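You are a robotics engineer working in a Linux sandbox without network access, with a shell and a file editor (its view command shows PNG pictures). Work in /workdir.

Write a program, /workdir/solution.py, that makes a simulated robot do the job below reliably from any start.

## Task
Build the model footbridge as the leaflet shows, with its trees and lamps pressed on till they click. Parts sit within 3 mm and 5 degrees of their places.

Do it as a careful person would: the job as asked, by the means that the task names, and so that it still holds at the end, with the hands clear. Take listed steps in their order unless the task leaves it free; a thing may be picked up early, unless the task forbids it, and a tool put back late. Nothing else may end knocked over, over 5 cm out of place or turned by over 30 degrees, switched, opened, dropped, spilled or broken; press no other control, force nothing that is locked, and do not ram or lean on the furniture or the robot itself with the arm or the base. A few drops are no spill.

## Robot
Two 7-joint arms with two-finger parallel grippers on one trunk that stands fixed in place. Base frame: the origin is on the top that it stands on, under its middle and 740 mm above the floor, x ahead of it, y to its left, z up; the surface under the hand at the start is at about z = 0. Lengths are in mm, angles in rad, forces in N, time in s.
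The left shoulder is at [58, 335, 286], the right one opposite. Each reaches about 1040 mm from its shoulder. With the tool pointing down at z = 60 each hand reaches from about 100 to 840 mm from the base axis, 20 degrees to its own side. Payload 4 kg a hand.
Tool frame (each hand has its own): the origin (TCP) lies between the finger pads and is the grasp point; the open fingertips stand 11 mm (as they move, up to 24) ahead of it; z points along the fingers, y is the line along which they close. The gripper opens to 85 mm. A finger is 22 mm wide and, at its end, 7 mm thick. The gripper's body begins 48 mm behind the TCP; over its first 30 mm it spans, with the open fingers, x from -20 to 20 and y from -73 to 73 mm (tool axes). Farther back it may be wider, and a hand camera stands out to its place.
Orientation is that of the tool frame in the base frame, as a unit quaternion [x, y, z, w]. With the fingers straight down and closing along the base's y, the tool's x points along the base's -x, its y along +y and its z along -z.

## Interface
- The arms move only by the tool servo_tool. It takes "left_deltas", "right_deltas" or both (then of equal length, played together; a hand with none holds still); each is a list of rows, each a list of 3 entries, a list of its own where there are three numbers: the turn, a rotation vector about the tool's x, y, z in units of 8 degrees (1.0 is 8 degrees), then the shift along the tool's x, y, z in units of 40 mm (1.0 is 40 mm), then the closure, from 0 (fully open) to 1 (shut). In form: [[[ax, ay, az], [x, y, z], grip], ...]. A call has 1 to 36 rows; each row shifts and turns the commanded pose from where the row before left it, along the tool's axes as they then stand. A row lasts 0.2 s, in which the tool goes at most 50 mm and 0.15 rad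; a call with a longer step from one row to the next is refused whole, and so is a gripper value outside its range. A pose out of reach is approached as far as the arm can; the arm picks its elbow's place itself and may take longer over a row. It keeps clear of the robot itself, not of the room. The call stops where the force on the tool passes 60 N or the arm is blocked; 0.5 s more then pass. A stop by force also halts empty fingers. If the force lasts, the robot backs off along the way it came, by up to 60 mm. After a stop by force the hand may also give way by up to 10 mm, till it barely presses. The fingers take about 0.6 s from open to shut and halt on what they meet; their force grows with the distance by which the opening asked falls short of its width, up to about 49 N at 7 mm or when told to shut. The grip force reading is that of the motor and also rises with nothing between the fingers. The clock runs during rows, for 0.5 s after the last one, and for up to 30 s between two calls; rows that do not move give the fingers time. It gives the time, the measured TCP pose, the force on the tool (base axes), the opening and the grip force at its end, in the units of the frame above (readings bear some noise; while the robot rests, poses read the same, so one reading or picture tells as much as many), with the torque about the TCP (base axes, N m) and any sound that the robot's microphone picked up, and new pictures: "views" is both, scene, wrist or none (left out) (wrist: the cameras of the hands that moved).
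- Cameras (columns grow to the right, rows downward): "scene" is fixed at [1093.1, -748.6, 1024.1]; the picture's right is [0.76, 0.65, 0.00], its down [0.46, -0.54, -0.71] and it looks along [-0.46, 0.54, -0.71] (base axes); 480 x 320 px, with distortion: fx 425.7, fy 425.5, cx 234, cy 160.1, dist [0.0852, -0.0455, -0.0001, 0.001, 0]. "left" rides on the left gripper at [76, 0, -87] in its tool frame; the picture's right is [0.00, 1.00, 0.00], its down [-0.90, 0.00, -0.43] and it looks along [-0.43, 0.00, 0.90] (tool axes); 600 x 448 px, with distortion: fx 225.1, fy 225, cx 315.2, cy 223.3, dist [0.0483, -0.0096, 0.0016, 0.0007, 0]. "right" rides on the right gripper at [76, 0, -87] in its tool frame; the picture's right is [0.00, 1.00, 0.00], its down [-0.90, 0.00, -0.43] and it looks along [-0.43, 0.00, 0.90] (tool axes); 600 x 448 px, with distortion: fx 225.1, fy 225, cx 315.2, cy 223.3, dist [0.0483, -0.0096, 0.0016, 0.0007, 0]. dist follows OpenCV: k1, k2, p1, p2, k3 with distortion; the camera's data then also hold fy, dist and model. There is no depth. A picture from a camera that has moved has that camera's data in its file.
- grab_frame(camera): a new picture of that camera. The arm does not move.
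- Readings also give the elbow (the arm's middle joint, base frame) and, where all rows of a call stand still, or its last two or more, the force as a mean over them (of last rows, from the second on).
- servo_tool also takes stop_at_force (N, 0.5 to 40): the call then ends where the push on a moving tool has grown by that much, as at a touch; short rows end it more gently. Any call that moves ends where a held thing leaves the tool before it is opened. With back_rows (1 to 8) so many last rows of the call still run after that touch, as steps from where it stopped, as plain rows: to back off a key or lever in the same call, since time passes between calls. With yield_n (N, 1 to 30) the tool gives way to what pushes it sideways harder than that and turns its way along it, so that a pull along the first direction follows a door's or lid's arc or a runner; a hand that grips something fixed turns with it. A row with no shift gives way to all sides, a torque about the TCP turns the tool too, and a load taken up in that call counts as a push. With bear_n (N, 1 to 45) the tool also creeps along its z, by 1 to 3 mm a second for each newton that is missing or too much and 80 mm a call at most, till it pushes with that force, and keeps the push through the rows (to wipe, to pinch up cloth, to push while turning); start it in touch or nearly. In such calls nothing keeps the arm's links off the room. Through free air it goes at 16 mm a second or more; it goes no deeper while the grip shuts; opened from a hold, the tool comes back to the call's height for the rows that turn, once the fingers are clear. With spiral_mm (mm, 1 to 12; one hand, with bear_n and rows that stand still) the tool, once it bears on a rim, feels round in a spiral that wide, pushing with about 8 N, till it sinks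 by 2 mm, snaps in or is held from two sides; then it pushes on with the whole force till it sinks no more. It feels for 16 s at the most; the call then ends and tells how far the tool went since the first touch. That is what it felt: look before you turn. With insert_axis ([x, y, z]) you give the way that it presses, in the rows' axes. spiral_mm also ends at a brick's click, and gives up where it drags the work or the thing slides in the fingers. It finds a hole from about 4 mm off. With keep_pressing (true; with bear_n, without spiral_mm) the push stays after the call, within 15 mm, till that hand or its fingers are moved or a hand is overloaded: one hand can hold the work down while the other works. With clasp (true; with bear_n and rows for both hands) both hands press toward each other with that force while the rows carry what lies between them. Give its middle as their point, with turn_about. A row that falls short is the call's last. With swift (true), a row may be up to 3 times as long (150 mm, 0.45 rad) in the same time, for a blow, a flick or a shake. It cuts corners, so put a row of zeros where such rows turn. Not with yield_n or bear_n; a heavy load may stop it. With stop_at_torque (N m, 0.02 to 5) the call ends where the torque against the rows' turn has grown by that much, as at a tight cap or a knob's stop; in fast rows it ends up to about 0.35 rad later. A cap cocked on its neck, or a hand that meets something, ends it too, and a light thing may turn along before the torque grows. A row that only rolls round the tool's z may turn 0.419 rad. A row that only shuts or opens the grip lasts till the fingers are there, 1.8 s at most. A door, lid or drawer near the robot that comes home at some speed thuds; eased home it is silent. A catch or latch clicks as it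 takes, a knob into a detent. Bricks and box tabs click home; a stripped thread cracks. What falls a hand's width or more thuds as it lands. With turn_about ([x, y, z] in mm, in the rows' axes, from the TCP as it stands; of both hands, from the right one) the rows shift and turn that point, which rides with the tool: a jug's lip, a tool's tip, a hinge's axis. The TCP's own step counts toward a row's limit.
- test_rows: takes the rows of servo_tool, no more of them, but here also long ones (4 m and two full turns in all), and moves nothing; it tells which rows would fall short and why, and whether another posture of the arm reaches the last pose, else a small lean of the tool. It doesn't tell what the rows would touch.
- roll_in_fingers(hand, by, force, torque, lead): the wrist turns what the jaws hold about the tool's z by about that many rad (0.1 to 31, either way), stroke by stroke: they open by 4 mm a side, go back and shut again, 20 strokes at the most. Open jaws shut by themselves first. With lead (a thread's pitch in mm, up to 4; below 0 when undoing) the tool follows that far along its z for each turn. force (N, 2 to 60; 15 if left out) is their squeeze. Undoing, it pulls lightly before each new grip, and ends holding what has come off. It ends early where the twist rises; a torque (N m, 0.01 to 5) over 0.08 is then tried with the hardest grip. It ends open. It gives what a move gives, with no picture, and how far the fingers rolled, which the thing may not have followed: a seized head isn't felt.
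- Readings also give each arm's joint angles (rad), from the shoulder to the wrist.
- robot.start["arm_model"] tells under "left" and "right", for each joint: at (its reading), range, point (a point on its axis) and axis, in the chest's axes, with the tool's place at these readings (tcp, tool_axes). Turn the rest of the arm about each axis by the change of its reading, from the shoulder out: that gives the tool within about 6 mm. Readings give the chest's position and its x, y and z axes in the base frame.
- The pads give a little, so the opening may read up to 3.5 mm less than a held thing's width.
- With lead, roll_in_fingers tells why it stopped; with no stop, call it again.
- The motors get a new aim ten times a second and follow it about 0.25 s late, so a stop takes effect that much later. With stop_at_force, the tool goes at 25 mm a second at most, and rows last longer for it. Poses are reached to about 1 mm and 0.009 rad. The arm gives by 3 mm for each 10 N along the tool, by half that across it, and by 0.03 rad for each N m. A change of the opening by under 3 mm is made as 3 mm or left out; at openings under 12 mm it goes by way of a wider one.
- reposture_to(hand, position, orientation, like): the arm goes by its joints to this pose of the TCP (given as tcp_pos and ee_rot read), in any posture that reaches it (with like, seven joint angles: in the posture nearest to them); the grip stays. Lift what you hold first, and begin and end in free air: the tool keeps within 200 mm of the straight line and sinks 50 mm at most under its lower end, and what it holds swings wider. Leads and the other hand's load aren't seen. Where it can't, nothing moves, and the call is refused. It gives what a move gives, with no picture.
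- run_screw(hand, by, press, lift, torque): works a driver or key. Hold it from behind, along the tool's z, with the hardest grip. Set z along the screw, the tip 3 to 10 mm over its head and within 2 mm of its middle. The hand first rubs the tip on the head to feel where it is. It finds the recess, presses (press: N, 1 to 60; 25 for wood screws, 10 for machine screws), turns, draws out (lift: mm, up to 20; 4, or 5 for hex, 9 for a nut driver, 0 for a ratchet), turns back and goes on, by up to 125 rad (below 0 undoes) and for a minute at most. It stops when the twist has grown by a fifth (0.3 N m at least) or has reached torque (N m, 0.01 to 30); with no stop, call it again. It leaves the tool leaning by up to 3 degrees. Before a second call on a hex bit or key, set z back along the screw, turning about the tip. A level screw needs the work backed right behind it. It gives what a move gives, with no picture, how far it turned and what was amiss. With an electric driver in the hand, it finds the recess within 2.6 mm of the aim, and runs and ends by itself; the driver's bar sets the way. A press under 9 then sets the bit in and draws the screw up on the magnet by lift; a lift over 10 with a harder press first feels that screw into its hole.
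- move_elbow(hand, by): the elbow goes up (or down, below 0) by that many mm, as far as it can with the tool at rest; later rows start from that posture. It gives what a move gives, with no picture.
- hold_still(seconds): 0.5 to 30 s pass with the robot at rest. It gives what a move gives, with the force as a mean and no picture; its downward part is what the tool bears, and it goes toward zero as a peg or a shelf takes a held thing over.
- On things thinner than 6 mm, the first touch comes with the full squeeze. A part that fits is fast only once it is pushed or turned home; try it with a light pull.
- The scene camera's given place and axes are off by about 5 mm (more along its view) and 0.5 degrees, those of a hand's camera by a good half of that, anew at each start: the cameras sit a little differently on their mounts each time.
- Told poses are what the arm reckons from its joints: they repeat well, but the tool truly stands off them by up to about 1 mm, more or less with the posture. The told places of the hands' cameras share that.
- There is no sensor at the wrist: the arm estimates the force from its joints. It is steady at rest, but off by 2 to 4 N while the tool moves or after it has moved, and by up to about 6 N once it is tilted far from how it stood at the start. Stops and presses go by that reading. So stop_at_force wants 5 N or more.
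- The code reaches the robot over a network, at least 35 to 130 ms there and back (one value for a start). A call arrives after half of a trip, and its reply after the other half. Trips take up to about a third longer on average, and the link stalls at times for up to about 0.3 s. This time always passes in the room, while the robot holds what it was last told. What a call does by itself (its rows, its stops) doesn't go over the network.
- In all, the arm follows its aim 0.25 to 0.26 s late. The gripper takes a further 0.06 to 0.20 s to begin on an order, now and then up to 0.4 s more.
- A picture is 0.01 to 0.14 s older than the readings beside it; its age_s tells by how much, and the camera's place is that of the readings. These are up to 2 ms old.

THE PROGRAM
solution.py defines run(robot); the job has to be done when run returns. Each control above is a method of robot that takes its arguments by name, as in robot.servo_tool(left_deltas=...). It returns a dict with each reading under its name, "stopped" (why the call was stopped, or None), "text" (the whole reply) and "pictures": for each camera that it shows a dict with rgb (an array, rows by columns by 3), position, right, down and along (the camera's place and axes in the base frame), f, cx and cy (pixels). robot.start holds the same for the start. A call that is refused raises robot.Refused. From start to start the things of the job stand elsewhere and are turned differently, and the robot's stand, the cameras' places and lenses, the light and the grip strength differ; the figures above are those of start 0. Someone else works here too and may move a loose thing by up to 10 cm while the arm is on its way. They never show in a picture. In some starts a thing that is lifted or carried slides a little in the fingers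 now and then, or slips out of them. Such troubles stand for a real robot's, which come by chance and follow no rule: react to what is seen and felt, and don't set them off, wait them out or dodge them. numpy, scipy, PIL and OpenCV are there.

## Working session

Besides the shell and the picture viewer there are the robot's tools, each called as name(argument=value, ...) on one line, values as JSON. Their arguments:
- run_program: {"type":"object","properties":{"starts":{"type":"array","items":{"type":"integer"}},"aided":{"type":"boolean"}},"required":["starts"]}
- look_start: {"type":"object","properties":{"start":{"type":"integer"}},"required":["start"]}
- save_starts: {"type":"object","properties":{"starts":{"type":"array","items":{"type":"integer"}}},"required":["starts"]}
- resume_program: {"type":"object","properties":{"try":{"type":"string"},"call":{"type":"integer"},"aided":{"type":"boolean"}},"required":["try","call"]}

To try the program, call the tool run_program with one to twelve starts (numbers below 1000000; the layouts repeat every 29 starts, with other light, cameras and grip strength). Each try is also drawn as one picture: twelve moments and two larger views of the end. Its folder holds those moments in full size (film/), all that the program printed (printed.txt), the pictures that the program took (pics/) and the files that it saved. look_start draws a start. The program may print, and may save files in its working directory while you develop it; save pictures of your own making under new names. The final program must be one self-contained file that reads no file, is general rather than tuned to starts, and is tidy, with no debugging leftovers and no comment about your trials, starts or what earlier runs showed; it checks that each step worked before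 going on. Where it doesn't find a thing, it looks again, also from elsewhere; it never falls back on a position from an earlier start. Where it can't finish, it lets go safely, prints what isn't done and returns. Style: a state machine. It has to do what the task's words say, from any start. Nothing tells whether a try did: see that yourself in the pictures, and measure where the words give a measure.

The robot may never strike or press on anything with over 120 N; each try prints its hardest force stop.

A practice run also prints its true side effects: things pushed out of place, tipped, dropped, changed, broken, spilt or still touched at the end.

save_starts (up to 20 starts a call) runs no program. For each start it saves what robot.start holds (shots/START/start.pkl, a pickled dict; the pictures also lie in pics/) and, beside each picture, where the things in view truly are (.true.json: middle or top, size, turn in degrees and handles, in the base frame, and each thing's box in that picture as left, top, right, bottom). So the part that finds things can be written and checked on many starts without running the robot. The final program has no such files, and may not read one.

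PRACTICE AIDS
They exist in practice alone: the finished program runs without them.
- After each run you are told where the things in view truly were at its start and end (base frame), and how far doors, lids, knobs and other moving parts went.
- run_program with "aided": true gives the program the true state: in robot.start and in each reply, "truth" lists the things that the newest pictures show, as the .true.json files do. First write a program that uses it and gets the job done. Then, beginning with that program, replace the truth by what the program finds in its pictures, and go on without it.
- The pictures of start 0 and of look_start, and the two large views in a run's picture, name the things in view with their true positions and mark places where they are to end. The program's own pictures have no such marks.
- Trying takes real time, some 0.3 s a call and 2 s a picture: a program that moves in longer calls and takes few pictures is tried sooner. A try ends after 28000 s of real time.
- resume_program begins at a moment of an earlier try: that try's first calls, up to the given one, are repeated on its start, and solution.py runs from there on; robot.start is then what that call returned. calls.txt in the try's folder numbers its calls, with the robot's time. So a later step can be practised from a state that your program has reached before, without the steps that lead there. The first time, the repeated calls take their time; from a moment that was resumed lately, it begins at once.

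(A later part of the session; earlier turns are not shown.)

```bash
cd /workdir && cat src/g_job.py
```

```text
# ---------------------------------------------------------------- the job

# Stops of a hand's tour over its half of the bench: along the baseboard, away from the robot, height, camera side.
TOUR = ((40, 10, 120, 180), (330, -10, 175, 180), (430, 50, 175, -90), (310, 50, 175, -90), (200, 50, 175, -90),
        (60, 0, 120, -90), (70, 0, 120, 0), (150, -20, 175, 0), (340, 130, 175, 0))
MOST_SETBACKS, MOST_BUMPS, MOST_TOURS = 14, 4, 7


class State(Enum):
    LOCATE = auto()
    SURVEY = auto()
    STEADY = auto()
    CHOOSE = auto()
    FREE = auto()
    APPROACH = auto()
    GRASP = auto()
    CARRY = auto()
    ALIGN = auto()
    SEAT = auto()
    PRESS = auto()
    RELEASE = auto()
    CHECK = auto()
    SET_ASIDE = auto()
    SEARCH = auto()
    RESURVEY = auto()
    INSPECT = auto()
    TRUE_UP = auto()
    FINISH = auto()
    DONE = auto()


class Builder:
    """The state machine. Each state is a method that does its work and gives the next state."""

    def __init__(self, robot):
        self.robot, self.world = robot, World()
        self.arms = [Arm(robot, hand) for hand in ("right", "left")]
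        self.planner = Planner(self.world, self.arms)
        self.transfer = None
        self.setbacks = self.tours = self.inspections = 0

    def run(self):
        state = State.LOCATE
        while state is not State.DONE:
            state = getattr(self, state.name.lower())()

    # -------------------------------------------- helpers

    def setback(self, reason, state):
        """Goes on with a state after something has failed, unless too much has."""
        print("Setback:", reason)
        self.setbacks += 1
        return state if self.setbacks < MOST_SETBACKS and len(self.world.bumps) < MOST_BUMPS else State.FINISH

    def lost(self, reason):
        self.world.forget(self.transfer.part)
        return self.setback(f"the {self.transfer.part.kind.name} {reason}", State.SEARCH)

    def has_slipped_out(self):
        job = self.transfer
        job.part.pose = job.arm.tool @ job.held
        if job.arm.width > max(job.grasp.width - 8, 2.5):
            return False
        job.arm.grip(job.release)
        self.world.levels = [*self.world.levels[:4], GROUND]
        return True

    def drive(self, arm, end, opening, transfer=None, any_posture=False):
        """Takes the first route to a pose that the robot expects to manage; tells whether the hand got there."""
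        paths = self.planner.routes(arm, None if any_posture else arm.joints, arm.aim, end, transfer, 400)
        path = next(filter(arm.can_run, itertools.islice(paths, 30 if any_posture else 4)), None)
        arrived = bool(path) and arm.move(path, opening, rest=3)
        if path and arm.has_bumped:
            self.world.bumps.append(arm.tool[:3, 3])
        return arrived

    def park(self, arm):
        """Brings an empty hand home; only high over everything is its arm set right by the joints."""
        if apart(arm.tool, arm.home)[0] > 20 and not self.drive(arm, arm.home, OPEN):
            self.drive(arm, arm.home, OPEN, any_posture=True) or self.drive(arm, at_height(arm.aim, 300), OPEN, any_posture=True)
        if arm.tool[2, 3] > 290 and np.abs(arm.joints - arm.home_joints).max() > 0.35:
            arm.take_home_posture()
        return apart(arm.tool, arm.home)[0] <= 20

    def travel(self, arm, end, opening=None, transfer=None):
        """Brings a hand to a pose over everything that is in the way, with the other hand parked."""
        if not all(self.park(other) for other in self.arms if other is not arm):
            return False
        if self.drive(arm, end, opening, transfer):
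            return True
        if arm.has_bumped:
            return False
        if transfer is None and self.park(arm) and self.drive(arm, end, opening):
            return True
        return self.planner.patience == BOLD and self.drive(arm, end, opening, transfer, any_posture=True)

    def withdraw(self):
        """Opens the fingers round the part, and takes the hand back the way it came."""
        job = self.transfer
        job.arm.grip(job.release)
        job.arm.steer(job.arm.aim @ shift(0, 0, -job.grasp.standoff), step=12)

    def try_again(self, reason):
        """Lifts a part that didn't go home; after three tries it is gripped anew."""
        job = self.transfer
        job.tries += 1
        job.arm.steer(shift(0, 0, job.depth + 14 - job.offset(self.world)[1]) @ job.arm.aim, step=4)
        return self.setback(f"the {job.part.kind.name} {reason}", State.ALIGN if job.tries < 3 else State.SET_ASIDE)

    def nearest_arms(self, point):
        return sorted(self.arms, key=lambda arm: np.linalg.norm(arm.chain.shoulder - point))

    def look_at(self, arm, point, side, distance):
        """A list of the view of a point, which is empty if the hand can't get there."""
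        pose = self.planner.viewpoint(arm, point, side, distance)
        return [arm.view()] if pose is not None and self.travel(arm, pose, OPEN) else []

    def pinch(self, point, width, way):
        """Closes a hand across the baseboard with its fingertips at a point of it, draws that along a vector and lets go.

        Gives a list of the view from there afterward, which is empty if no hand can get there.
        """
        world, hand = self.world, gripper_shape(width + 16, True)
        for arm, side in itertools.product(self.nearest_arms(carry(world.baseboard, point)), (0, 180)):
            over = tool_pose(point + (fingertip(width) + 30) * Z, side)
            if (gap(hand, shift(0, 0, -30) @ world.baseboard @ over, world.things(), 3) > 2
                    and self.travel(arm, world.baseboard @ over, width + 16) and world.track_baseboard([arm.view()])):
                arm.steer(world.baseboard @ over)
                if not arm.feel(-30 * Z, 7, 4):
                    arm.grip(width - 3)
                    start = arm.tool
                    arm.feel(way, 12, 3)
                    arm.grip(width + 16)
                    world.move_baseboard(shift((arm.tool - start)[:3, 3]) @ world.baseboard)
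                arm.steer(shift(0, 0, 90) @ arm.aim)
                return [arm.view()]
        return []

    def drag(self, arm, tool, way):
        """Presses the shut fingers on a low part and draws it along a vector; tells whether they met it."""
        if not self.travel(arm, shift(0, 0, 20) @ tool, 0):
            arm.grip(OPEN)
            return False
        has_met = arm.feel(-34 * Z, 6, 2)
        if has_met:
            arm.move(sweep(arm.aim, shift(way) @ arm.aim, step=3), bear_n=8)
        arm.steer(shift(0, 0, 40) @ arm.aim)
        arm.grip(OPEN)
        return has_met

    def tour(self, arm):
        """Views of an arm's half of the bench; each further tour stops at other points."""
        bench, stray = facing_robot(self.world.baseboard), min(self.tours, 3) * np.array([25, 25, 0, 20])
        stops = TOUR + self.world.random.uniform(-1, 1, np.shape(TOUR)) * stray
        return [view for along, away, distance, side in stops
                for view in self.look_at(arm, carry(bench, (along * arm.side, -away, 0)),
                                         heading(-bench[:3, 1]) + side * arm.side, distance)]

    # -------------------------------------------- states that look

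    def locate(self):
        """Finds the baseboard roughly, from where the hands stand and with the fixed camera."""
        scene = self.robot.grab_frame(camera="scene")["pictures"]["scene"]
        views = [arm.view() for arm in self.arms] + [View(scene, Mount(scene))]
        self.world.baseboard = find_flat(BASEBOARD, views, self.world.random, GROUND - 14)
        for arm in self.arms[::-1]:
            arm.take_home_posture()
        return State.SURVEY if self.world.baseboard is not None else self.setback("no baseboard in sight", State.LOCATE)

    def survey(self):
        """Each hand tours its half of the bench; its views set its camera right and show where the things are."""
        world, views = self.world, []
        for arm in self.arms:
            seen = self.tour(arm)
            if len(seen) < 4 or not world.calibrate(seen):
                self.tours += 1
                return self.setback("the baseboard isn't where it seemed", State.LOCATE)
            views += seen
        self.tours += 1
        if not world.find_bench(views):
            return self.setback("the bench wasn't made out", State.SURVEY)
        self.planner.fence_in()
        world.find_missing(views)
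        return State.STEADY if len(world.parts) == len(world.places) else State.RESURVEY

    def search(self):
        """Looks from all sides at the points where parts were lost."""
        world, views = self.world, []
        while world.traces:
            point = world.traces.pop()
            views += [view for side in (180, 90, 0, -90) for view in self.look_at(self.nearest_arms(point)[0], point, side, 150)]
        world.review(views)
        world.find_missing(views)
        return State.CHOOSE

    def resurvey(self):
        """Tours the whole bench again."""
        world = self.world
        if self.tours >= MOST_TOURS:
            return State.FINISH
        views = [view for arm in self.arms for view in self.tour(arm)]
        self.tours += 1
        if not (world.track_baseboard(views) or world.refind_baseboard(views)):
            return self.setback("the baseboard is lost", State.RESURVEY)
        world.review(views)
        world.find_missing(views)
        world.traces.clear()
        return State.STEADY

    def inspect(self):
        """Looks the finished model over; a part that has left its place is put back."""
        world, views = self.world, []
        self.inspections += 1
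        for end in (1, -1):
            point = carry(world.baseboard, (125 * end, 0, 60))
            views += [view for side in (-90, 0, 90) for view in self.look_at(
                self.nearest_arms(point)[0], point, heading(end * world.baseboard[:3, 0]) + side, 110)]
        if not (world.track_baseboard(views) or world.refind_baseboard(views)):
            return self.setback("the baseboard is lost", State.RESURVEY)
        views = world.anchored(views)
        if world.sway(views) > 2 and self.inspections < 3:
            return State.TRUE_UP
        for part in world.built()[::-1]:
            support = world.refit(part, views, 2, 1.5)
            if support is None or part.place.has_clicked or any(place.part for place in world.borne_by(part.place)):
                continue
            if support < 0.25:
                world.forget(part)
            elif not world.sits_in(part, part.place):
                world.take_out(part)
        return State.CHOOSE if world.open_places() and self.inspections < 4 else State.FINISH

    # -------------------------------------------- states that set the model right

    def steady(self):
        """Draws a baseboard that hangs over the project board's rim back onto it, by the pegs of a pier."""
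        world = self.world
        for end in (1, -1):
            way = world.way_onto_board()
            views = self.pinch((105 * end, 0, 2.5), 40, way) if way is not None else []
            if views and not (world.track_baseboard(views, (10, 6, 4, 3, 2, 2)) or world.refind_baseboard(views)):
                return self.setback("the baseboard is lost", State.RESURVEY)
        return State.CHOOSE

    def true_up(self):
        """Stands leaning trusses upright, by closing the fingers on the middle cross beam where it belongs."""
        self.pinch((0, 0, 118), 58, 0 * Z)
        return State.INSPECT

    # -------------------------------------------- states that move a part

    def choose(self):
        world, places = self.world, self.world.open_places()
        if world.traces:
            return State.SEARCH
        if not places:
            return State.INSPECT
        self.transfer = self.planner.next_transfer(places, QUICK) or self.planner.next_transfer(places, PATIENT)
        if self.transfer is None and all(self.park(arm) for arm in self.arms):
            self.transfer = self.planner.next_transfer(places, BOLD)
        return State.APPROACH if self.transfer else State.FREE

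    def free(self):
        """Parts that can't be taken are looked for anew; every other time, a neighbour goes aside or one is dragged."""
        world, planner, kind = self.world, self.planner, self.world.open_places()[0].kind
        parts, planner.patience = world.loose(kind), PATIENT
        if self.setbacks % 2:
            self.transfer = next(filter(None, map(planner.making_way, parts)), None)
            if self.transfer:
                return self.setback(f"the {kind.name} is hemmed in", State.APPROACH)
            any(self.drag(*plan) for plan in map(planner.dragging, parts) if plan)
        for part in parts:
            world.forget(part)
        return self.setback(f"no {kind.name} is to be had", State.SEARCH if parts else State.RESURVEY)

    def approach(self):
        """Brings the open hand before the part, and measures it from there."""
        world, job = self.world, self.transfer
        arm, part = job.arm, job.part
        if not self.travel(arm, job.before(), max(job.opening, 60)):
            self.planner.shun(arm, part.pose @ inverse(job.held))
            return self.setback(f"the {part.kind.name} wasn't reached", State.CHOOSE)
        views, screens = [arm.view()], world.screens(part)
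        starts = [shift(aside * arm.tool[:3, 1]) @ part.pose for aside in (0, -2, 2)]
        fits = [settle(part.kind, views, start, [TABLE_TOP, BOARD_TOP, GROUND], screens) for start in starts]
        pose = best_borne_out(views, part.kind.shape, fits, screens)
        if edge_support(views, part.kind.shape, pose, screens)[0] < 0.38:
            return self.lost("isn't where it was")
        distance, angle = part.kind.mismatch(pose, part.pose)
        part.pose = pose
        world.review(views, part)
        if world.traces or distance > 5 or angle > 8:
            return self.setback("things have moved", State.CHOOSE)
        return State.GRASP

    def grasp(self):
        """Moves in on the part, grips it, looks how it sits, and lifts it."""
        job = self.transfer
        arm, part, shape, screens = job.arm, job.part, job.part.kind.shape, self.world.screens(job.part)
        tool, job.origin = part.pose @ inverse(job.held), part.pose
        arm.steer(job.before(), job.opening)
        if arm.feel((tool - arm.aim)[:3, 3], 8, 4) and apart(arm.tool, tool)[0] > 2.5:
            arm.steer(job.before(), step=12)
            self.planner.shun(arm, tool)
            return self.lost("was not free to be taken")
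        arm.move([], job.grasp.width + 3.5, rest=1)
        arm.grip(0)
        view = arm.view()
        job.held = fit_hold(view, shape, inverse(arm.tool) @ part.pose, screens)
        if abs(arm.width - job.grasp.width) > 4.5 or hold_support(view, shape, job.held, screens) < 0.3:
            self.withdraw()
            self.planner.shun(arm, tool)
            return self.lost("was missed")
        job.marks = Marks(view, shape, job.held, screens)
        arm.move(sweep(arm.aim, shift(0, 0, 21) @ arm.aim, step=5))
        return self.lost("slipped out") if self.has_slipped_out() else State.CARRY

    def carry(self):
        job = self.transfer
        arrived = self.travel(job.arm, job.hover(self.world), transfer=job)
        if self.has_slipped_out():
            return self.lost("slipped out")
        if not arrived:
            self.planner.shun(job.arm, job.hover(self.world, -job.depth))
            return self.setback("the way was blocked", State.SET_ASIDE)
        return State.ALIGN

    def align(self):
        """Measures the held part and its place in one picture, and brings the one over the other."""
        world, job = self.world, self.transfer
        arm, part, view, screens = job.arm, job.part, job.arm.view(), world.screens(job.part)
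        job.held, has_slid = job.marks.follow(view, job.held, screens, world.random)
        if self.has_slipped_out():
            return self.lost("slipped out")
        if job.place and hold_support(view, part.kind.shape, job.held, screens) < 0.3:
            return self.setback(f"the {part.kind.name} can't be made out in the hand", State.SET_ASIDE)
        if job.place and not world.track_baseboard([view]):
            arm.steer(shift(0, 0, 90) @ arm.aim)
            part.pose = arm.tool @ job.held
            found = world.refind_baseboard([arm.view()])
            return self.setback("the baseboard has moved", State.CARRY if found else State.SET_ASIDE)
        for holder in dict(job.place.holds if job.place else ()):
            world.refit(holder.part, [view], (0.4, 0.02, 0.2), (0.1, 0.4, 0.05))
        if has_slid:
            grasp = Grasp(part.kind, job.held, job.grasp.width, 0, True)
            fits = not job.place or self.planner.visit(arm, part, job.goal(world), grasp, RELEASES)
            return self.setback(f"the {part.kind.name} slid in the fingers", State.CARRY if fits else State.SET_ASIDE)
        arm.steer(job.hover(world, 3))
        return State.SEAT

    def seat(self):
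        """Lowers the part till it bears; on a rim it is lifted and tried again, then with a feel for the hole."""
        world, job = self.world, self.transfer
        arm, rim = job.arm, job.depth - 3.5
        arm.sounds = ""
        arm.feel(-(job.depth + 12) * Z, 7, 1.5)
        if self.has_slipped_out():
            return self.lost("slipped out")
        if not job.place:
            return State.RELEASE
        if job.offset(world)[1] > rim and job.tries > 0:
            arm.bear(10, spiral_mm=2 + job.tries)
        height = job.offset(world)[1]
        if job.place.needs_click and (height < 3.3 or arm.heard_click):
            return State.PRESS
        if not job.place.needs_click and height < rim:
            if height > 1.8:
                arm.feel(-(height + 8) * Z, 18, 1.0)
            if job.offset(world)[1] < 1.8 or job.tries > 0:
                return State.RELEASE
        return self.try_again("stood on a rim")

    def press(self):
        """Presses a tree or a lamp on, harder each time, till it clicks or gives way in the fingers."""
        job = self.transfer
        arm, start = job.arm, job.arm.tool
        for force in (20, 30, 40, 45):
            if arm.heard_click or apart(arm.tool, start)[0] > 4:
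                break
            if force < 45:
                arm.feel(-(4 + 0.45 * force) * Z, force, 1.0)
            else:
                arm.bear(force)
        job.place.has_clicked = arm.heard_click
        return State.RELEASE if job.place.has_clicked else self.try_again("didn't click")

    def release(self):
        job = self.transfer
        job.part.pose = job.arm.tool @ job.held
        self.withdraw()
        job.arm.grip(max(job.release, 60))
        return State.CHECK

    def check(self):
        """Looks whether the part stays where it was let go; one that is to carry others is measured from two sides."""
        world, job = self.world, self.transfer
        arm, part, place, views = job.arm, job.part, job.place, [job.arm.view()]
        if place and not world.track_baseboard(views):
            world.refind_baseboard(views)
        part.pose = job.goal(world)
        if place and world.borne_by(place):
            side = attitude(arm.tool)[1]
            for swing in sorted((-90, 90), key=lambda swing: abs(arm.joints[6] - np.radians(swing))):
                views += world.anchored(self.look_at(arm, part.middle, side + swing, 90)) if len(views) < 2 else []
            for holder in dict(place.holds):
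                world.refit(holder.part, views, (0.4, 0.1, 0.3), (0.6, 0.5, 0.2))
        support = world.refit(part, views, (2, 1, 2), (1.5, 1.5, 0.7)) or 0
        if not (place and place.has_clicked):
            if support < 0.35:
                return self.lost("didn't stay")
            if place and not world.sits_in(part, place):
                return self.setback(f"the {part.kind.name} isn't home", State.CHOOSE)
        if place:
            world.build_in(part, place)
            self.setbacks = 0
        return State.CHOOSE

    def set_aside(self):
        """Puts the held part down, so that it can be gripped anew."""
        job = self.transfer
        job.part.pose = job.arm.tool @ job.held
        aside = self.planner.putting_down(job)
        if aside:
            self.transfer = aside
            return State.CARRY
        job.arm.feel(-400 * Z, 7, 4)
        job.place, job.end = None, job.arm.tool @ job.held
        return State.RELEASE

    def finish(self):
        """Sets down what a hand still holds, takes both hands away, and tells how far the job got."""
        for arm in self.arms:
            if arm.opening == 0:
                arm.feel(-400 * Z, 7, 4)
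                self.withdraw()
            self.park(arm)
        undone = [place.kind.name for place in self.world.places if not place.is_done]
        print("Not in place: " + ", ".join(undone) if undone else "The footbridge is built.")
        return State.DONE


def run(robot):
    Builder(robot).run()
```

```bash
cd /workdir && cat src/d_find.py
```

```text
# ---------------------------------------------------------------- finding things

def spins(angles, axis=Z):
    """Turns about an axis, as an array of poses."""
    poses = np.tile(np.eye(4), (len(angles), 1, 1))
    poses[:, :3, :3] = Rotation.from_rotvec(np.outer(angles, axis)).as_matrix()
    return poses


def first_guesses(kind, rests, seeds, votes, levels, random, count=4000):
    """Poses at rest on one of the levels, each with a point of its surface over a seed."""
    shape = kind.shape
    _, cells, crowd = np.unique(np.round(seeds / (0.3 * shape.radius)), axis=0, return_inverse=True, return_counts=True)
    chance = votes ** 2 / crowd[cells.ravel()]
    seeds = random.choice(seeds, count, p=chance / chance.sum())
    rests = np.array([shift(-kind.lowest(rest) * Z) @ rest for rest in rests])
    poses = spins(random.uniform(0, 2 * np.pi, count)) @ random.choice(rests, count)
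    anchors = np.einsum("nij,nj->ni", poses[:, :3, :3], random.choice(kind.look.skin[0], count))
    poses[:, :2, 3] = (seeds - anchors)[:, :2]
    poses[:, 2, 3] += random.choice(levels, count)
    return poses


def jiggled(kind, poses, step, random, tumbling):
    """Poses shifted and turned at random by about a step; tumbling, some also tilt, rise or sink."""
    count, shape = len(poses), kind.shape
    moves = random.normal(size=(count, 6)) * step * random.lognormal(-0.3, 0.6, (count, 1))
    moves[:, [0, 1, 5]] *= tumbling * (random.random((count, 1)) < 0.5)
    moved = poses.copy()
    moved[:, :3, :3] = Rotation.from_rotvec(moves[:, :3] * 1.6 / shape.radius).as_matrix() @ poses[:, :3, :3]
    moved[:, :3, 3] += (poses - moved)[:, :3, :3] @ shape.middle + moves[:, 3:]
    moved[:, 2, 3] -= np.minimum((moved[:, 2, :3] @ shape.corners.T).min(1) + moved[:, 2, 3], 0)
    return moved


def climb(kind, palette, poses, random, step, wanted, tumbling=False):
    """Lets the better poses climb to the colours that suit them, and gives the best distinct ones."""
    scores = palette.scores(poses)
    for kept, tries, share in ((200, 12, 1), (120, 16, 0.7), (70, 24, 0.5), (40, 30, 0.35), (30, 40, 0.25),
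                               (24, 40, 0.17), (24, 40, 0.1)):
        best = np.argsort(-scores)[:kept]
        poses, scores = poses[best], scores[best]
        tried = jiggled(kind, np.repeat(poses, tries, 0), step * share, random, tumbling)
        results = palette.scores(tried).reshape(-1, tries)
        better = np.flatnonzero(results.max(1) > scores)
        poses[better] = tried[better * tries + results.argmax(1)[better]]
        scores[better] = results.max(1)[better]
    distinct = []
    for pose in poses[np.argsort(-scores)]:
        if all(distance > 0.8 * step or angle > 20 for distance, angle in (kind.mismatch(pose, d) for d in distinct)):
            distinct.append(pose)
    return distinct[:wanted]


def level_prior(kind, pose, mm=4.0):
    """A thing that lies flat may shift and turn, but not tilt or rise."""
    degrees = np.degrees(1.5 * mm / kind.shape.radius)
    return Prior(pose, np.array([0.01, 0.01, degrees]), np.array([mm, mm, 0.02]), about=kind.shape.middle)


def find_flat(kind, views, random, level, expected=None, blanks=None):
    """Finds one of the big things, which lie flat on a known level: anywhere, or around an expected pose."""
    palette = Palette(views, kind.look, blanks)
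    if expected is None:
        seeds, votes = palette.seeds(level + 25, random)
        if len(seeds) == 0:
            return None
        poses = first_guesses(kind, kind.rests, seeds, votes, [level], random, 12000)
    else:
        poses = shift(expected[:3, 3]) @ spins(random.uniform(-0.35, 0.35, 12000)) @ frame(expected[:3, :3])
        poses[:, :2, 3] += random.uniform(-150, 150, (len(poses), 2))
        poses[:, 2, 3] = level - kind.lowest(np.eye(4))
    pose = climb(kind, palette, poses, random, 25, 1)[0]
    total, shown = palette.sums(pose[None])
    return pose if total[0] > 0.25 * shown[0] > 0 else None


def fit_along(kind, views, pose, axis, screens):
    """Fits a big flat thing whose place along one of its axes is known only roughly."""
    starts = [pose @ shift(along * axis) for along in range(-36, 37, 12)]
    fits = [fit(views, kind.shape, start, level_prior(kind, start), (8, 5, 3, 2), screens) for start in starts]
    return best_borne_out(views, kind.shape, fits, screens)


def resting(kind, pose, levels):
    """The poses close to this one in which a thing rests flat on one of the levels."""
    middle, corners = kind.shape.middle, kind.shape.corners
    for rest in kind.rests:
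        up = pose[:3, :3] @ rest[2, :3]
        if kind.is_round and abs(rest[2, 2]) < 0.5:
            up = rest[2, 2] * pose[:3, 2] + np.sqrt(1 - rest[2, 2] ** 2) * unit(Z - pose[2, 2] * pose[:3, 2])
        flat = shift(carry(pose, middle)) @ aligning(up, Z) @ frame(pose[:3, :3]) @ shift(-middle)
        flat = shift(min((level - kind.lowest(flat) for level in levels), key=abs) * Z) @ flat
        if np.linalg.norm(carry(flat, corners) - carry(pose, corners), axis=1).max() < 4.5:
            yield flat


def settle(kind, views, pose, levels, screens):
    """Fits a pose to the edges. A thing that may rest flat is taken to, unless it fits clearly better leaning."""
    shape, spreads = kind.shape, np.array([3, 3, 3 if len(views) > 1 else 0.25])
    free = fit(views, shape, pose, Prior(pose, 4, spreads, about=shape.middle), (4, 3, 2), screens)
    fits = [(fit(views, shape, free, Prior(free, 3, 0.7 * spreads, about=shape.middle), (2, 2), screens), -0.15)]
    fits += [(fit(views, shape, flat, level_prior(kind, flat, 2), reaches, screens), 0)
             for start, reaches in ((pose, (4, 3, 2, 2)), (free, (2, 2))) for flat in resting(kind, start, levels)]
    return max(fits, key=lambda fitted: edge_support(views, shape, fitted[0], screens)[0] + fitted[1])[0]


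def nearest_views(views, point, screens, count=6):
    seeing = [view for view in views if view.sees(point[None])[0]]
    return sorted(seeing, key=lambda view: np.linalg.norm(view.eye - point) + 200 * (not view.sees(point[None], screens)[0]))[:count]


class Sighting:
    """A fitted pose of a part, and how well its colours and its edges bear it out."""

    def __init__(self, kind, palette, pose, levels, screens, obstacles):
        views = nearest_views(palette.views, carry(pose, kind.shape.middle), screens)
        self.pose = settle(kind, views, pose, levels, screens)
        self.support, length = edge_support(views, kind.shape, self.pose, screens)
        (total,), (shown,) = palette.sums(self.pose[None])
        self.colour = total / max(shown, 1e-6)
        self.merit = np.sqrt(max(total, 0)) * max(self.support - 0.2, 0) * np.sqrt(length)
        self.is_sound = (self.support > 0.33 and self.colour > 0.03 and length > 4 * kind.shape.radius
                         and overlap(kind.shape, self.pose, obstacles) < max(4.8, 50 * (self.support - 0.45)))


def find_part(kind, views, random, levels, screens, obstacles, blanks):
    """The best sighting of a part of this kind, or None; screens may hide it, and obstacles leave it no room.

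    A quick search is followed by a thorough one, and then by quick ones away from whatever misled those.
    """
    palette = Palette(views, kind.shape, blanks)
    seeds, votes = palette.seeds(max(levels) + np.ptp(kind.shape.corners[:, 2]), random)
    leaning = [blend(kind.rests[0], rest, share) for rest in kind.rests[1:] for share in np.arange(0.1, 1.7, 0.1)]
    quick = [(kind.rests[:1], levels, 4, False), (kind.rests[1:], levels, 2, False), (kind.rests, levels, 3, True)]
    thorough = [([rest], [level], 2, False) for rest in kind.rests for level in set(levels)]
    thorough += [(leaning[first:first + 4], levels, 2, True) for first in range(0, len(leaning), 4)]
    sightings = []
    for searches in (quick, thorough, quick, quick):
        if len(seeds) == 0:
            break
        guesses = [pose for rests, heights, wanted, tumbling in searches
                   for pose in climb(kind, palette, first_guesses(kind, rests, seeds, votes, heights, random), random,
                                     4 + 0.1 * kind.shape.radius, wanted, tumbling)]
        scores = palette.scores(np.array(guesses))
        if scores.max() <= 0:
            break
        guesses, fresh = [pose for pose, score in zip(guesses, scores) if score > 0.3 * scores.max()], []
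        for _ in range(3):
            fresh += [Sighting(kind, palette, pose, levels, screens, obstacles) for pose in guesses]
            best = max(fresh, key=lambda seen: seen.merit * (0.3 + seen.is_sound))
            if best.is_sound and best.support > 0.55:
                return best
            guesses = jiggled(kind, np.tile(best.pose, (4, 1, 1)), 3, random, True)
        if sightings:
            tried = cKDTree([carry(seen.pose, kind.shape.middle)[:2] for seen in fresh])
            untried = tried.query(seeds[:, :2])[0] > kind.shape.radius
            seeds, votes = seeds[untried], votes[untried]
        sightings += fresh
    return max((seen for seen in sightings if seen.is_sound), key=lambda seen: seen.merit, default=None)


def table_extent(views, board):
    """The rectangle, in the project board's axes, in which the pictures show the table."""
    masks = [cv2.erode(np.uint8(view.evidence["table"] > 60), np.ones((9, 9)))[::4, ::4] for view in views]
    points = [view.on_level(np.argwhere(mask)[:, ::-1] * 4, TABLE_TOP) for view, mask in zip(views, masks)]
    low, high = np.percentile(carry(inverse(board), np.vstack(points + [board[:3, 3]])), [0.2, 99.8], axis=0)
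    return min(low[0], -410), max(high[0], 410), min(low[1], -170), max(high[1], 170)


def facing_robot(pose):
    """Of a flat thing's two like poses, the one whose y points toward the robot."""
    return pose if pose[:2, 1] @ pose[:2, 3] < 0 else pose @ turn(Z, 180)


def fit_hold(view, shape, held, screens, freedom=1):
    """The pose of a held part in the tool frame, as a picture shows it; freedom scales its play in the pads."""
    pose, pads = view.tool @ held, carry(inverse(held), (0, 0, 10))
    prior = Prior(pose, np.array([0.7, 0.4 * freedom, 0.7]), np.array([0.7 * freedom, 0.8, 0.4 * freedom]), view.tool, pads)
    return inverse(view.tool) @ fit([view], shape, pose, prior, (4, 3, 2, 2), screens)


def hold_support(view, shape, held, screens):
    """How well a picture bears out a held part."""
    support, length = edge_support([view], shape, view.tool @ held, screens)
    return support * min(length / shape.radius, 1)


class Marks:
    """The edges of a held part just where its hand's camera shows them, each weighted by how well it tells of a slide."""

    def __init__(self, view, shape, held, screens):
        self.shape, pose = shape, view.tool @ held
        points, pixels, normals = visible_edges(view, shape, pose, screens)
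        shown = borne_out(view, pixels, normals) > 0.2
        points, pixels, self.normals = points[shown], pixels[shown], normals[shown]
        pull = np.einsum("ni,nij->nj", self.normals, view.gradient(carry(pose, points))) @ pose[:3, :3]
        self.points = points + pull * (match_edges(view, pixels, self.normals, 2)[0] / np.sum(pull ** 2, 1))[:, None]
        self.along = unit(np.cross(pull, points - carry(inverse(pose), view.eye)))
        self.weights = np.minimum(np.linalg.norm(pull @ held[[0, 2], :3].T, axis=1), 0.4) ** 2
        self.weights /= self.weights.sum() + 0.1

    def outline(self, _eye):
        return self.points, self.along

    def pixels(self, view, holds):
        poses = view.tool @ holds
        placed = np.einsum("nij,kj->nki", poses[:, :3, :3], self.points) + poses[:, None, :3, 3]
        return view.project(placed.reshape(-1, 3))[0].reshape(len(poses), -1, 2)

    def match(self, view, held):
        return borne_out(view, self.pixels(view, held[None])[0], self.normals) @ self.weights

    def follow(self, view, held, screens, random, count=5000):
        """The part's pose in the tool frame as a later picture shows it, and whether it has slid there."""
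        slides = spins(random.normal(0, 0.2, count) * random.random(count), Y)
        slides[:, :3, 3] = (random.normal(0, (3, 1, 5), (count, 3)) - 2 * view.tool[2, :3]) * [1, 0, 1]
        pixels = self.pixels(view, slides @ held)
        inner, outer = (sample(view.tone, pixels + side * self.normals) for side in (-1.3, 1.3))
        scores = sharpness(np.linalg.norm(outer - inner, axis=2) / 3, (inner + outer)[..., 0] / 2) @ self.weights
        best = max((fit_hold(view, self, slide @ held, screens, 5) for slide in slides[np.argsort(-scores)[:12]]),
                   key=lambda pose: self.match(view, pose))
        self.debug = self.match(view, best), self.match(view, held), best  #DEV
        has_slid = self.match(view, best) > self.match(view, held) + 0.18
        return fit_hold(view, self.shape, best if has_slid else held, screens), has_slid


class Part:
    """A part that has been seen. Once it is built in, it has a place and its pose follows the baseboard."""

    def __init__(self, kind, pose):
        self.kind, self.pose, self.place = kind, pose, None

    @property
    def middle(self):
        return carry(self.pose, self.kind.shape.middle)


class World:
    """What is known of the things on the table.

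    Traces are the points at which parts were lost from sight, and bumps those at which a travelling hand met something.
    """

    def __init__(self):
        self.random = np.random.default_rng(0)
        self.baseboard = self.board = self.leaflet = self.extent = None
        self.steps = leaflet_steps()
        self.places = [place for step in self.steps for place in step]
        self.parts, self.traces, self.bumps = [], [], []
        self.levels = [TABLE_TOP, BOARD_TOP, BOARD_TOP, BOARD_TOP]

    def screens(self, *without):
        """The things that stand up from the table and may hide others."""
        things = [(part.kind.shape, part.pose) for part in self.parts if part not in without]
        return things + ([] if self.leaflet is None else [(LEAFLET.shape, self.leaflet)])

    def things(self, *without):
        return self.screens(*without) + [(ROBOT, np.eye(4))]

    def floors(self):
        flat = (BOARD.shape, self.board), (BASEBOARD.shape, self.baseboard), (TABLE, np.eye(4))
        return [(shape, pose) for shape, pose in flat if pose is not None]

    def obstacles(self, *without):
        return self.things(*without) + self.floors()

    def blanks(self, views):
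        """For each view, the pixels in which no further part can be: off the table, or on known things."""
        table = self.board @ shift(0, 0, TABLE_TOP - BOARD_TOP)
        known = self.things() + [(LABEL, self.board)]
        return [view.outside(table, *self.extent) | view.covered(known, 2) for view in views]

    def is_on_table(self, point):
        x, y, _ = carry(inverse(self.board), point)
        return self.extent[0] + 40 < x < self.extent[1] - 40 and self.extent[2] + 40 < y < self.extent[3] - 40

    def loose(self, kind=None):
        return [part for part in self.parts if part.place is None and kind in (None, part.kind)]

    def built(self):
        return [place.part for place in self.places if place.part]

    def missing(self, kind):
        return sum(place.kind is kind for place in self.places) - sum(part.kind is kind for part in self.parts)

    def open_places(self):
        """The empty places of the leaflet's first step that isn't finished."""
        return next(filter(None, ([place for place in step if place.part is None] for step in self.steps)), [])

    def foreseen(self, kind):
        """The world as it will be when the turn comes to a kind of part."""
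        earlier = list(itertools.takewhile(lambda place: place.kind is not kind, self.places))
        world = copy.copy(self)
        world.parts = [Part(place.kind, self.baseboard @ place.pose) for place in earlier]
        world.parts += [part for part in self.parts if all(part.kind is not place.kind for place in earlier)]
        return world

    def borne_by(self, place):
        return [other for other in self.places if place in dict(other.holds)]

    def target(self, place):
        """The pose that a part takes in a place, given where the parts that carry it truly stand."""
        if not place.holds:
            return self.baseboard @ place.pose
        planned = np.array([point for _, point in place.holds]) * [1, 1, 0]
        actual = np.array([carry(inverse(self.baseboard) @ holder.part.pose @ inverse(holder.pose), point)
                           for holder, point in place.holds]) * [1, 1, 0]
        actual -= np.clip(actual - planned, -place.play, place.play)
        spin = turn(Z, heading(actual[1] - actual[0]) - heading(planned[1] - planned[0]))
        return self.baseboard @ shift(actual.mean(0)) @ spin @ shift(-planned.mean(0)) @ place.pose

    def sits_in(self, part, place):
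        distance, angle = part.kind.mismatch(part.pose, self.baseboard @ place.pose)
        return distance < 2.8 and angle < 4.7

    def way_onto_board(self):
        """The shift that brings an overhanging baseboard onto the project board, as far as there is room; or None."""
        corners = carry(inverse(self.board) @ self.baseboard, BASEBOARD.shape.corners)
        beyond = np.clip(corners, (-400, -160, -50), (400, 160, 50)) - corners
        way = self.board[:3, :3] @ np.clip(beyond.max(0) + beyond.min(0), -32, 32)
        ways = [share * way + aside * self.board[:3, 0] for share in (1, 0.8, 0.6) for aside in (0, -10, 10, -20, 20)]
        rooms = [gap(BASEBOARD.shape, shift(way) @ self.baseboard, self.things(), 3) for way in ways]
        return ways[np.argmax(rooms)] if np.linalg.norm(way) > 8 and max(rooms) > 0 else None

    def sway(self, views):
        """How far leaning trusses carry the cross beams to one side."""
        asides = []
        for beam in [part for part in self.built() if part.kind is BEAM]:
            starts, screens = [shift(aside * self.baseboard[:3, 1]) @ beam.pose for aside in (0, -3, 3)], self.screens(beam)
            fits = [fit(views, BEAM.shape, start, Prior(start, 1, 1), (3, 2, 2), screens) for start in starts]
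            asides.append((inverse(self.baseboard) @ best_borne_out(views, BEAM.shape, fits, screens))[1, 3])
        return abs(np.median(asides))

    def build_in(self, part, place):
        part.pose = min((part.pose @ twin for twin in part.kind.twins),
                        key=lambda pose: apart(pose, self.baseboard @ place.pose)[1])
        part.place, place.part = place, part

    def take_out(self, part):
        if part.place:
            part.place.part = part.place = None

    def forget(self, part):
        self.take_out(part)
        self.parts.remove(part)
        self.traces.append(part.middle * [1, 1, 0] + BOARD_TOP * Z)

    def move_baseboard(self, pose):
        for part in self.built():
            part.pose = pose @ inverse(self.baseboard) @ part.pose
        self.baseboard = pose

    def fit_baseboard(self, views, reaches=(5, 3, 2, 2)):
        """The baseboard's pose as these views show it, or None if it isn't about where it was."""
        level = shift(*self.baseboard[:2, 3], GROUND) @ turn(Z, heading(self.baseboard[:3, 0]))
        prior, screens = Prior(level, np.array([0.3, 0.3, 1]), np.array([2, 2, 0.8])), self.screens()
        pose = fit(views, BASEBOARD.shape, self.baseboard, prior, reaches, screens)
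        return pose if edge_support(views, BASEBOARD.shape, pose, screens)[0] > 0.42 else None

    def track_baseboard(self, views, reaches=(5, 3, 2, 2)):
        pose = self.fit_baseboard(views, reaches)
        if pose is not None:
            self.move_baseboard(pose)
        return pose is not None

    def refind_baseboard(self, views):
        """Searches the views for a baseboard that has been moved."""
        before, pose = self.baseboard, find_flat(BASEBOARD, views, self.random, GROUND - 14)
        if pose is not None:
            self.move_baseboard(min((pose @ twin for twin in BASEBOARD.twins), key=lambda pose: apart(pose, before)[1]))
            if self.track_baseboard(views, (10, 6, 4, 3, 2, 2)):
                return True
        self.move_baseboard(before)
        return False

    def anchored(self, views):
        """Those views that show the baseboard, each put right for what its arm stood off the told pose."""
        fitted = [(view, pose) for view in views for pose in [self.fit_baseboard([view])] if pose is not None]
        for view, pose in fitted:
            view.told, view.tool = (self.baseboard @ inverse(pose) @ told for told in (view.told, view.tool))
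        return [view for view, _ in fitted]

    def refit(self, part, views, degrees, mm):
        """Fits a part anew near its known pose; gives how well the views bear it out, or None if they hardly show it."""
        shape, screens = part.kind.shape, self.screens(part)
        reaches = (3, 2, 2) if np.max(mm) < 1 else (5, 3, 2, 2)
        prior = Prior(part.pose, np.array(degrees), np.array(mm), self.baseboard, shape.middle)
        pose = fit(views, shape, part.pose, prior, reaches, screens)
        support, length = edge_support(views, shape, pose, screens)
        if length < 2.5 * shape.radius:
            return None
        if support > 0.35:
            part.pose = pose
        return support

    def review(self, views, *without):
        """Forgets the loose parts that these views show to be gone."""
        for part in self.loose():
            near = [view for view in views if np.linalg.norm(view.eye - part.middle) < 330]
            shape, screens = part.kind.shape, self.screens(part)
            if near and part not in without:
                pose = fit(near, shape, part.pose, Prior(part.pose, 1, 1.5, about=shape.middle), (3, 2), screens)
                support, length = edge_support(near, shape, pose, screens)
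                if length > 4 * shape.radius and support < 0.25:
                    self.forget(part)

    def calibrate(self, views):
        """Finds how a hand's camera sits, and which way round the baseboard lies, from its views of the baseboard."""
        mount, trials = views[0].mount, []
        for twin in BASEBOARD.twins:
            mount.error, pose = np.eye(4), self.baseboard @ twin
            pose = fit(views, BASEBOARD.shape, pose, level_prior(BASEBOARD, pose), (10, 6, 4, 3, 2, 2), calibrate=True)
            trials.append((edge_support(views, BASEBOARD.shape, pose)[0], pose, mount.error))
        support, self.baseboard, mount.error = max(trials, key=lambda trial: trial[0])
        return support > 0.5

    def find_bench(self, views):
        """Finds the project board, the leaflet and the table's rim."""
        hiding = [(BASEBOARD.shape, self.baseboard)]
        blanks = [view.covered(hiding, 2) for view in views]
        board = find_flat(BOARD, views, self.random, TABLE_TOP, facing_robot(self.baseboard) @ shift(0, -70, 0), blanks)
        if board is None:
            return False
        self.board = fit_along(BOARD, views, board, X, hiding)
        self.extent = table_extent(views, self.board)
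        leaflet = find_flat(LEAFLET, views, self.random, TABLE_TOP, self.board @ shift(0, 190, 0) @ turn(Z, -90), blanks)
        if leaflet is not None:
            self.leaflet = fit_along(LEAFLET, views, leaflet, Y, hiding)
        return leaflet is not None

    def find_missing(self, views):
        """Searches the views for every part whose place isn't known, the bigger ones first."""
        for kind in (DECK, TRUSS, PIER, STAIR, TREE, BEAM, LAMP):
            while views and self.missing(kind):
                seen = find_part(kind, views, self.random, self.levels, self.screens(), self.obstacles(), self.blanks(views))
                if seen is None:
                    break
                self.parts.append(Part(kind, seen.pose))
                self.parts[-1].seen = seen  #DEV
```

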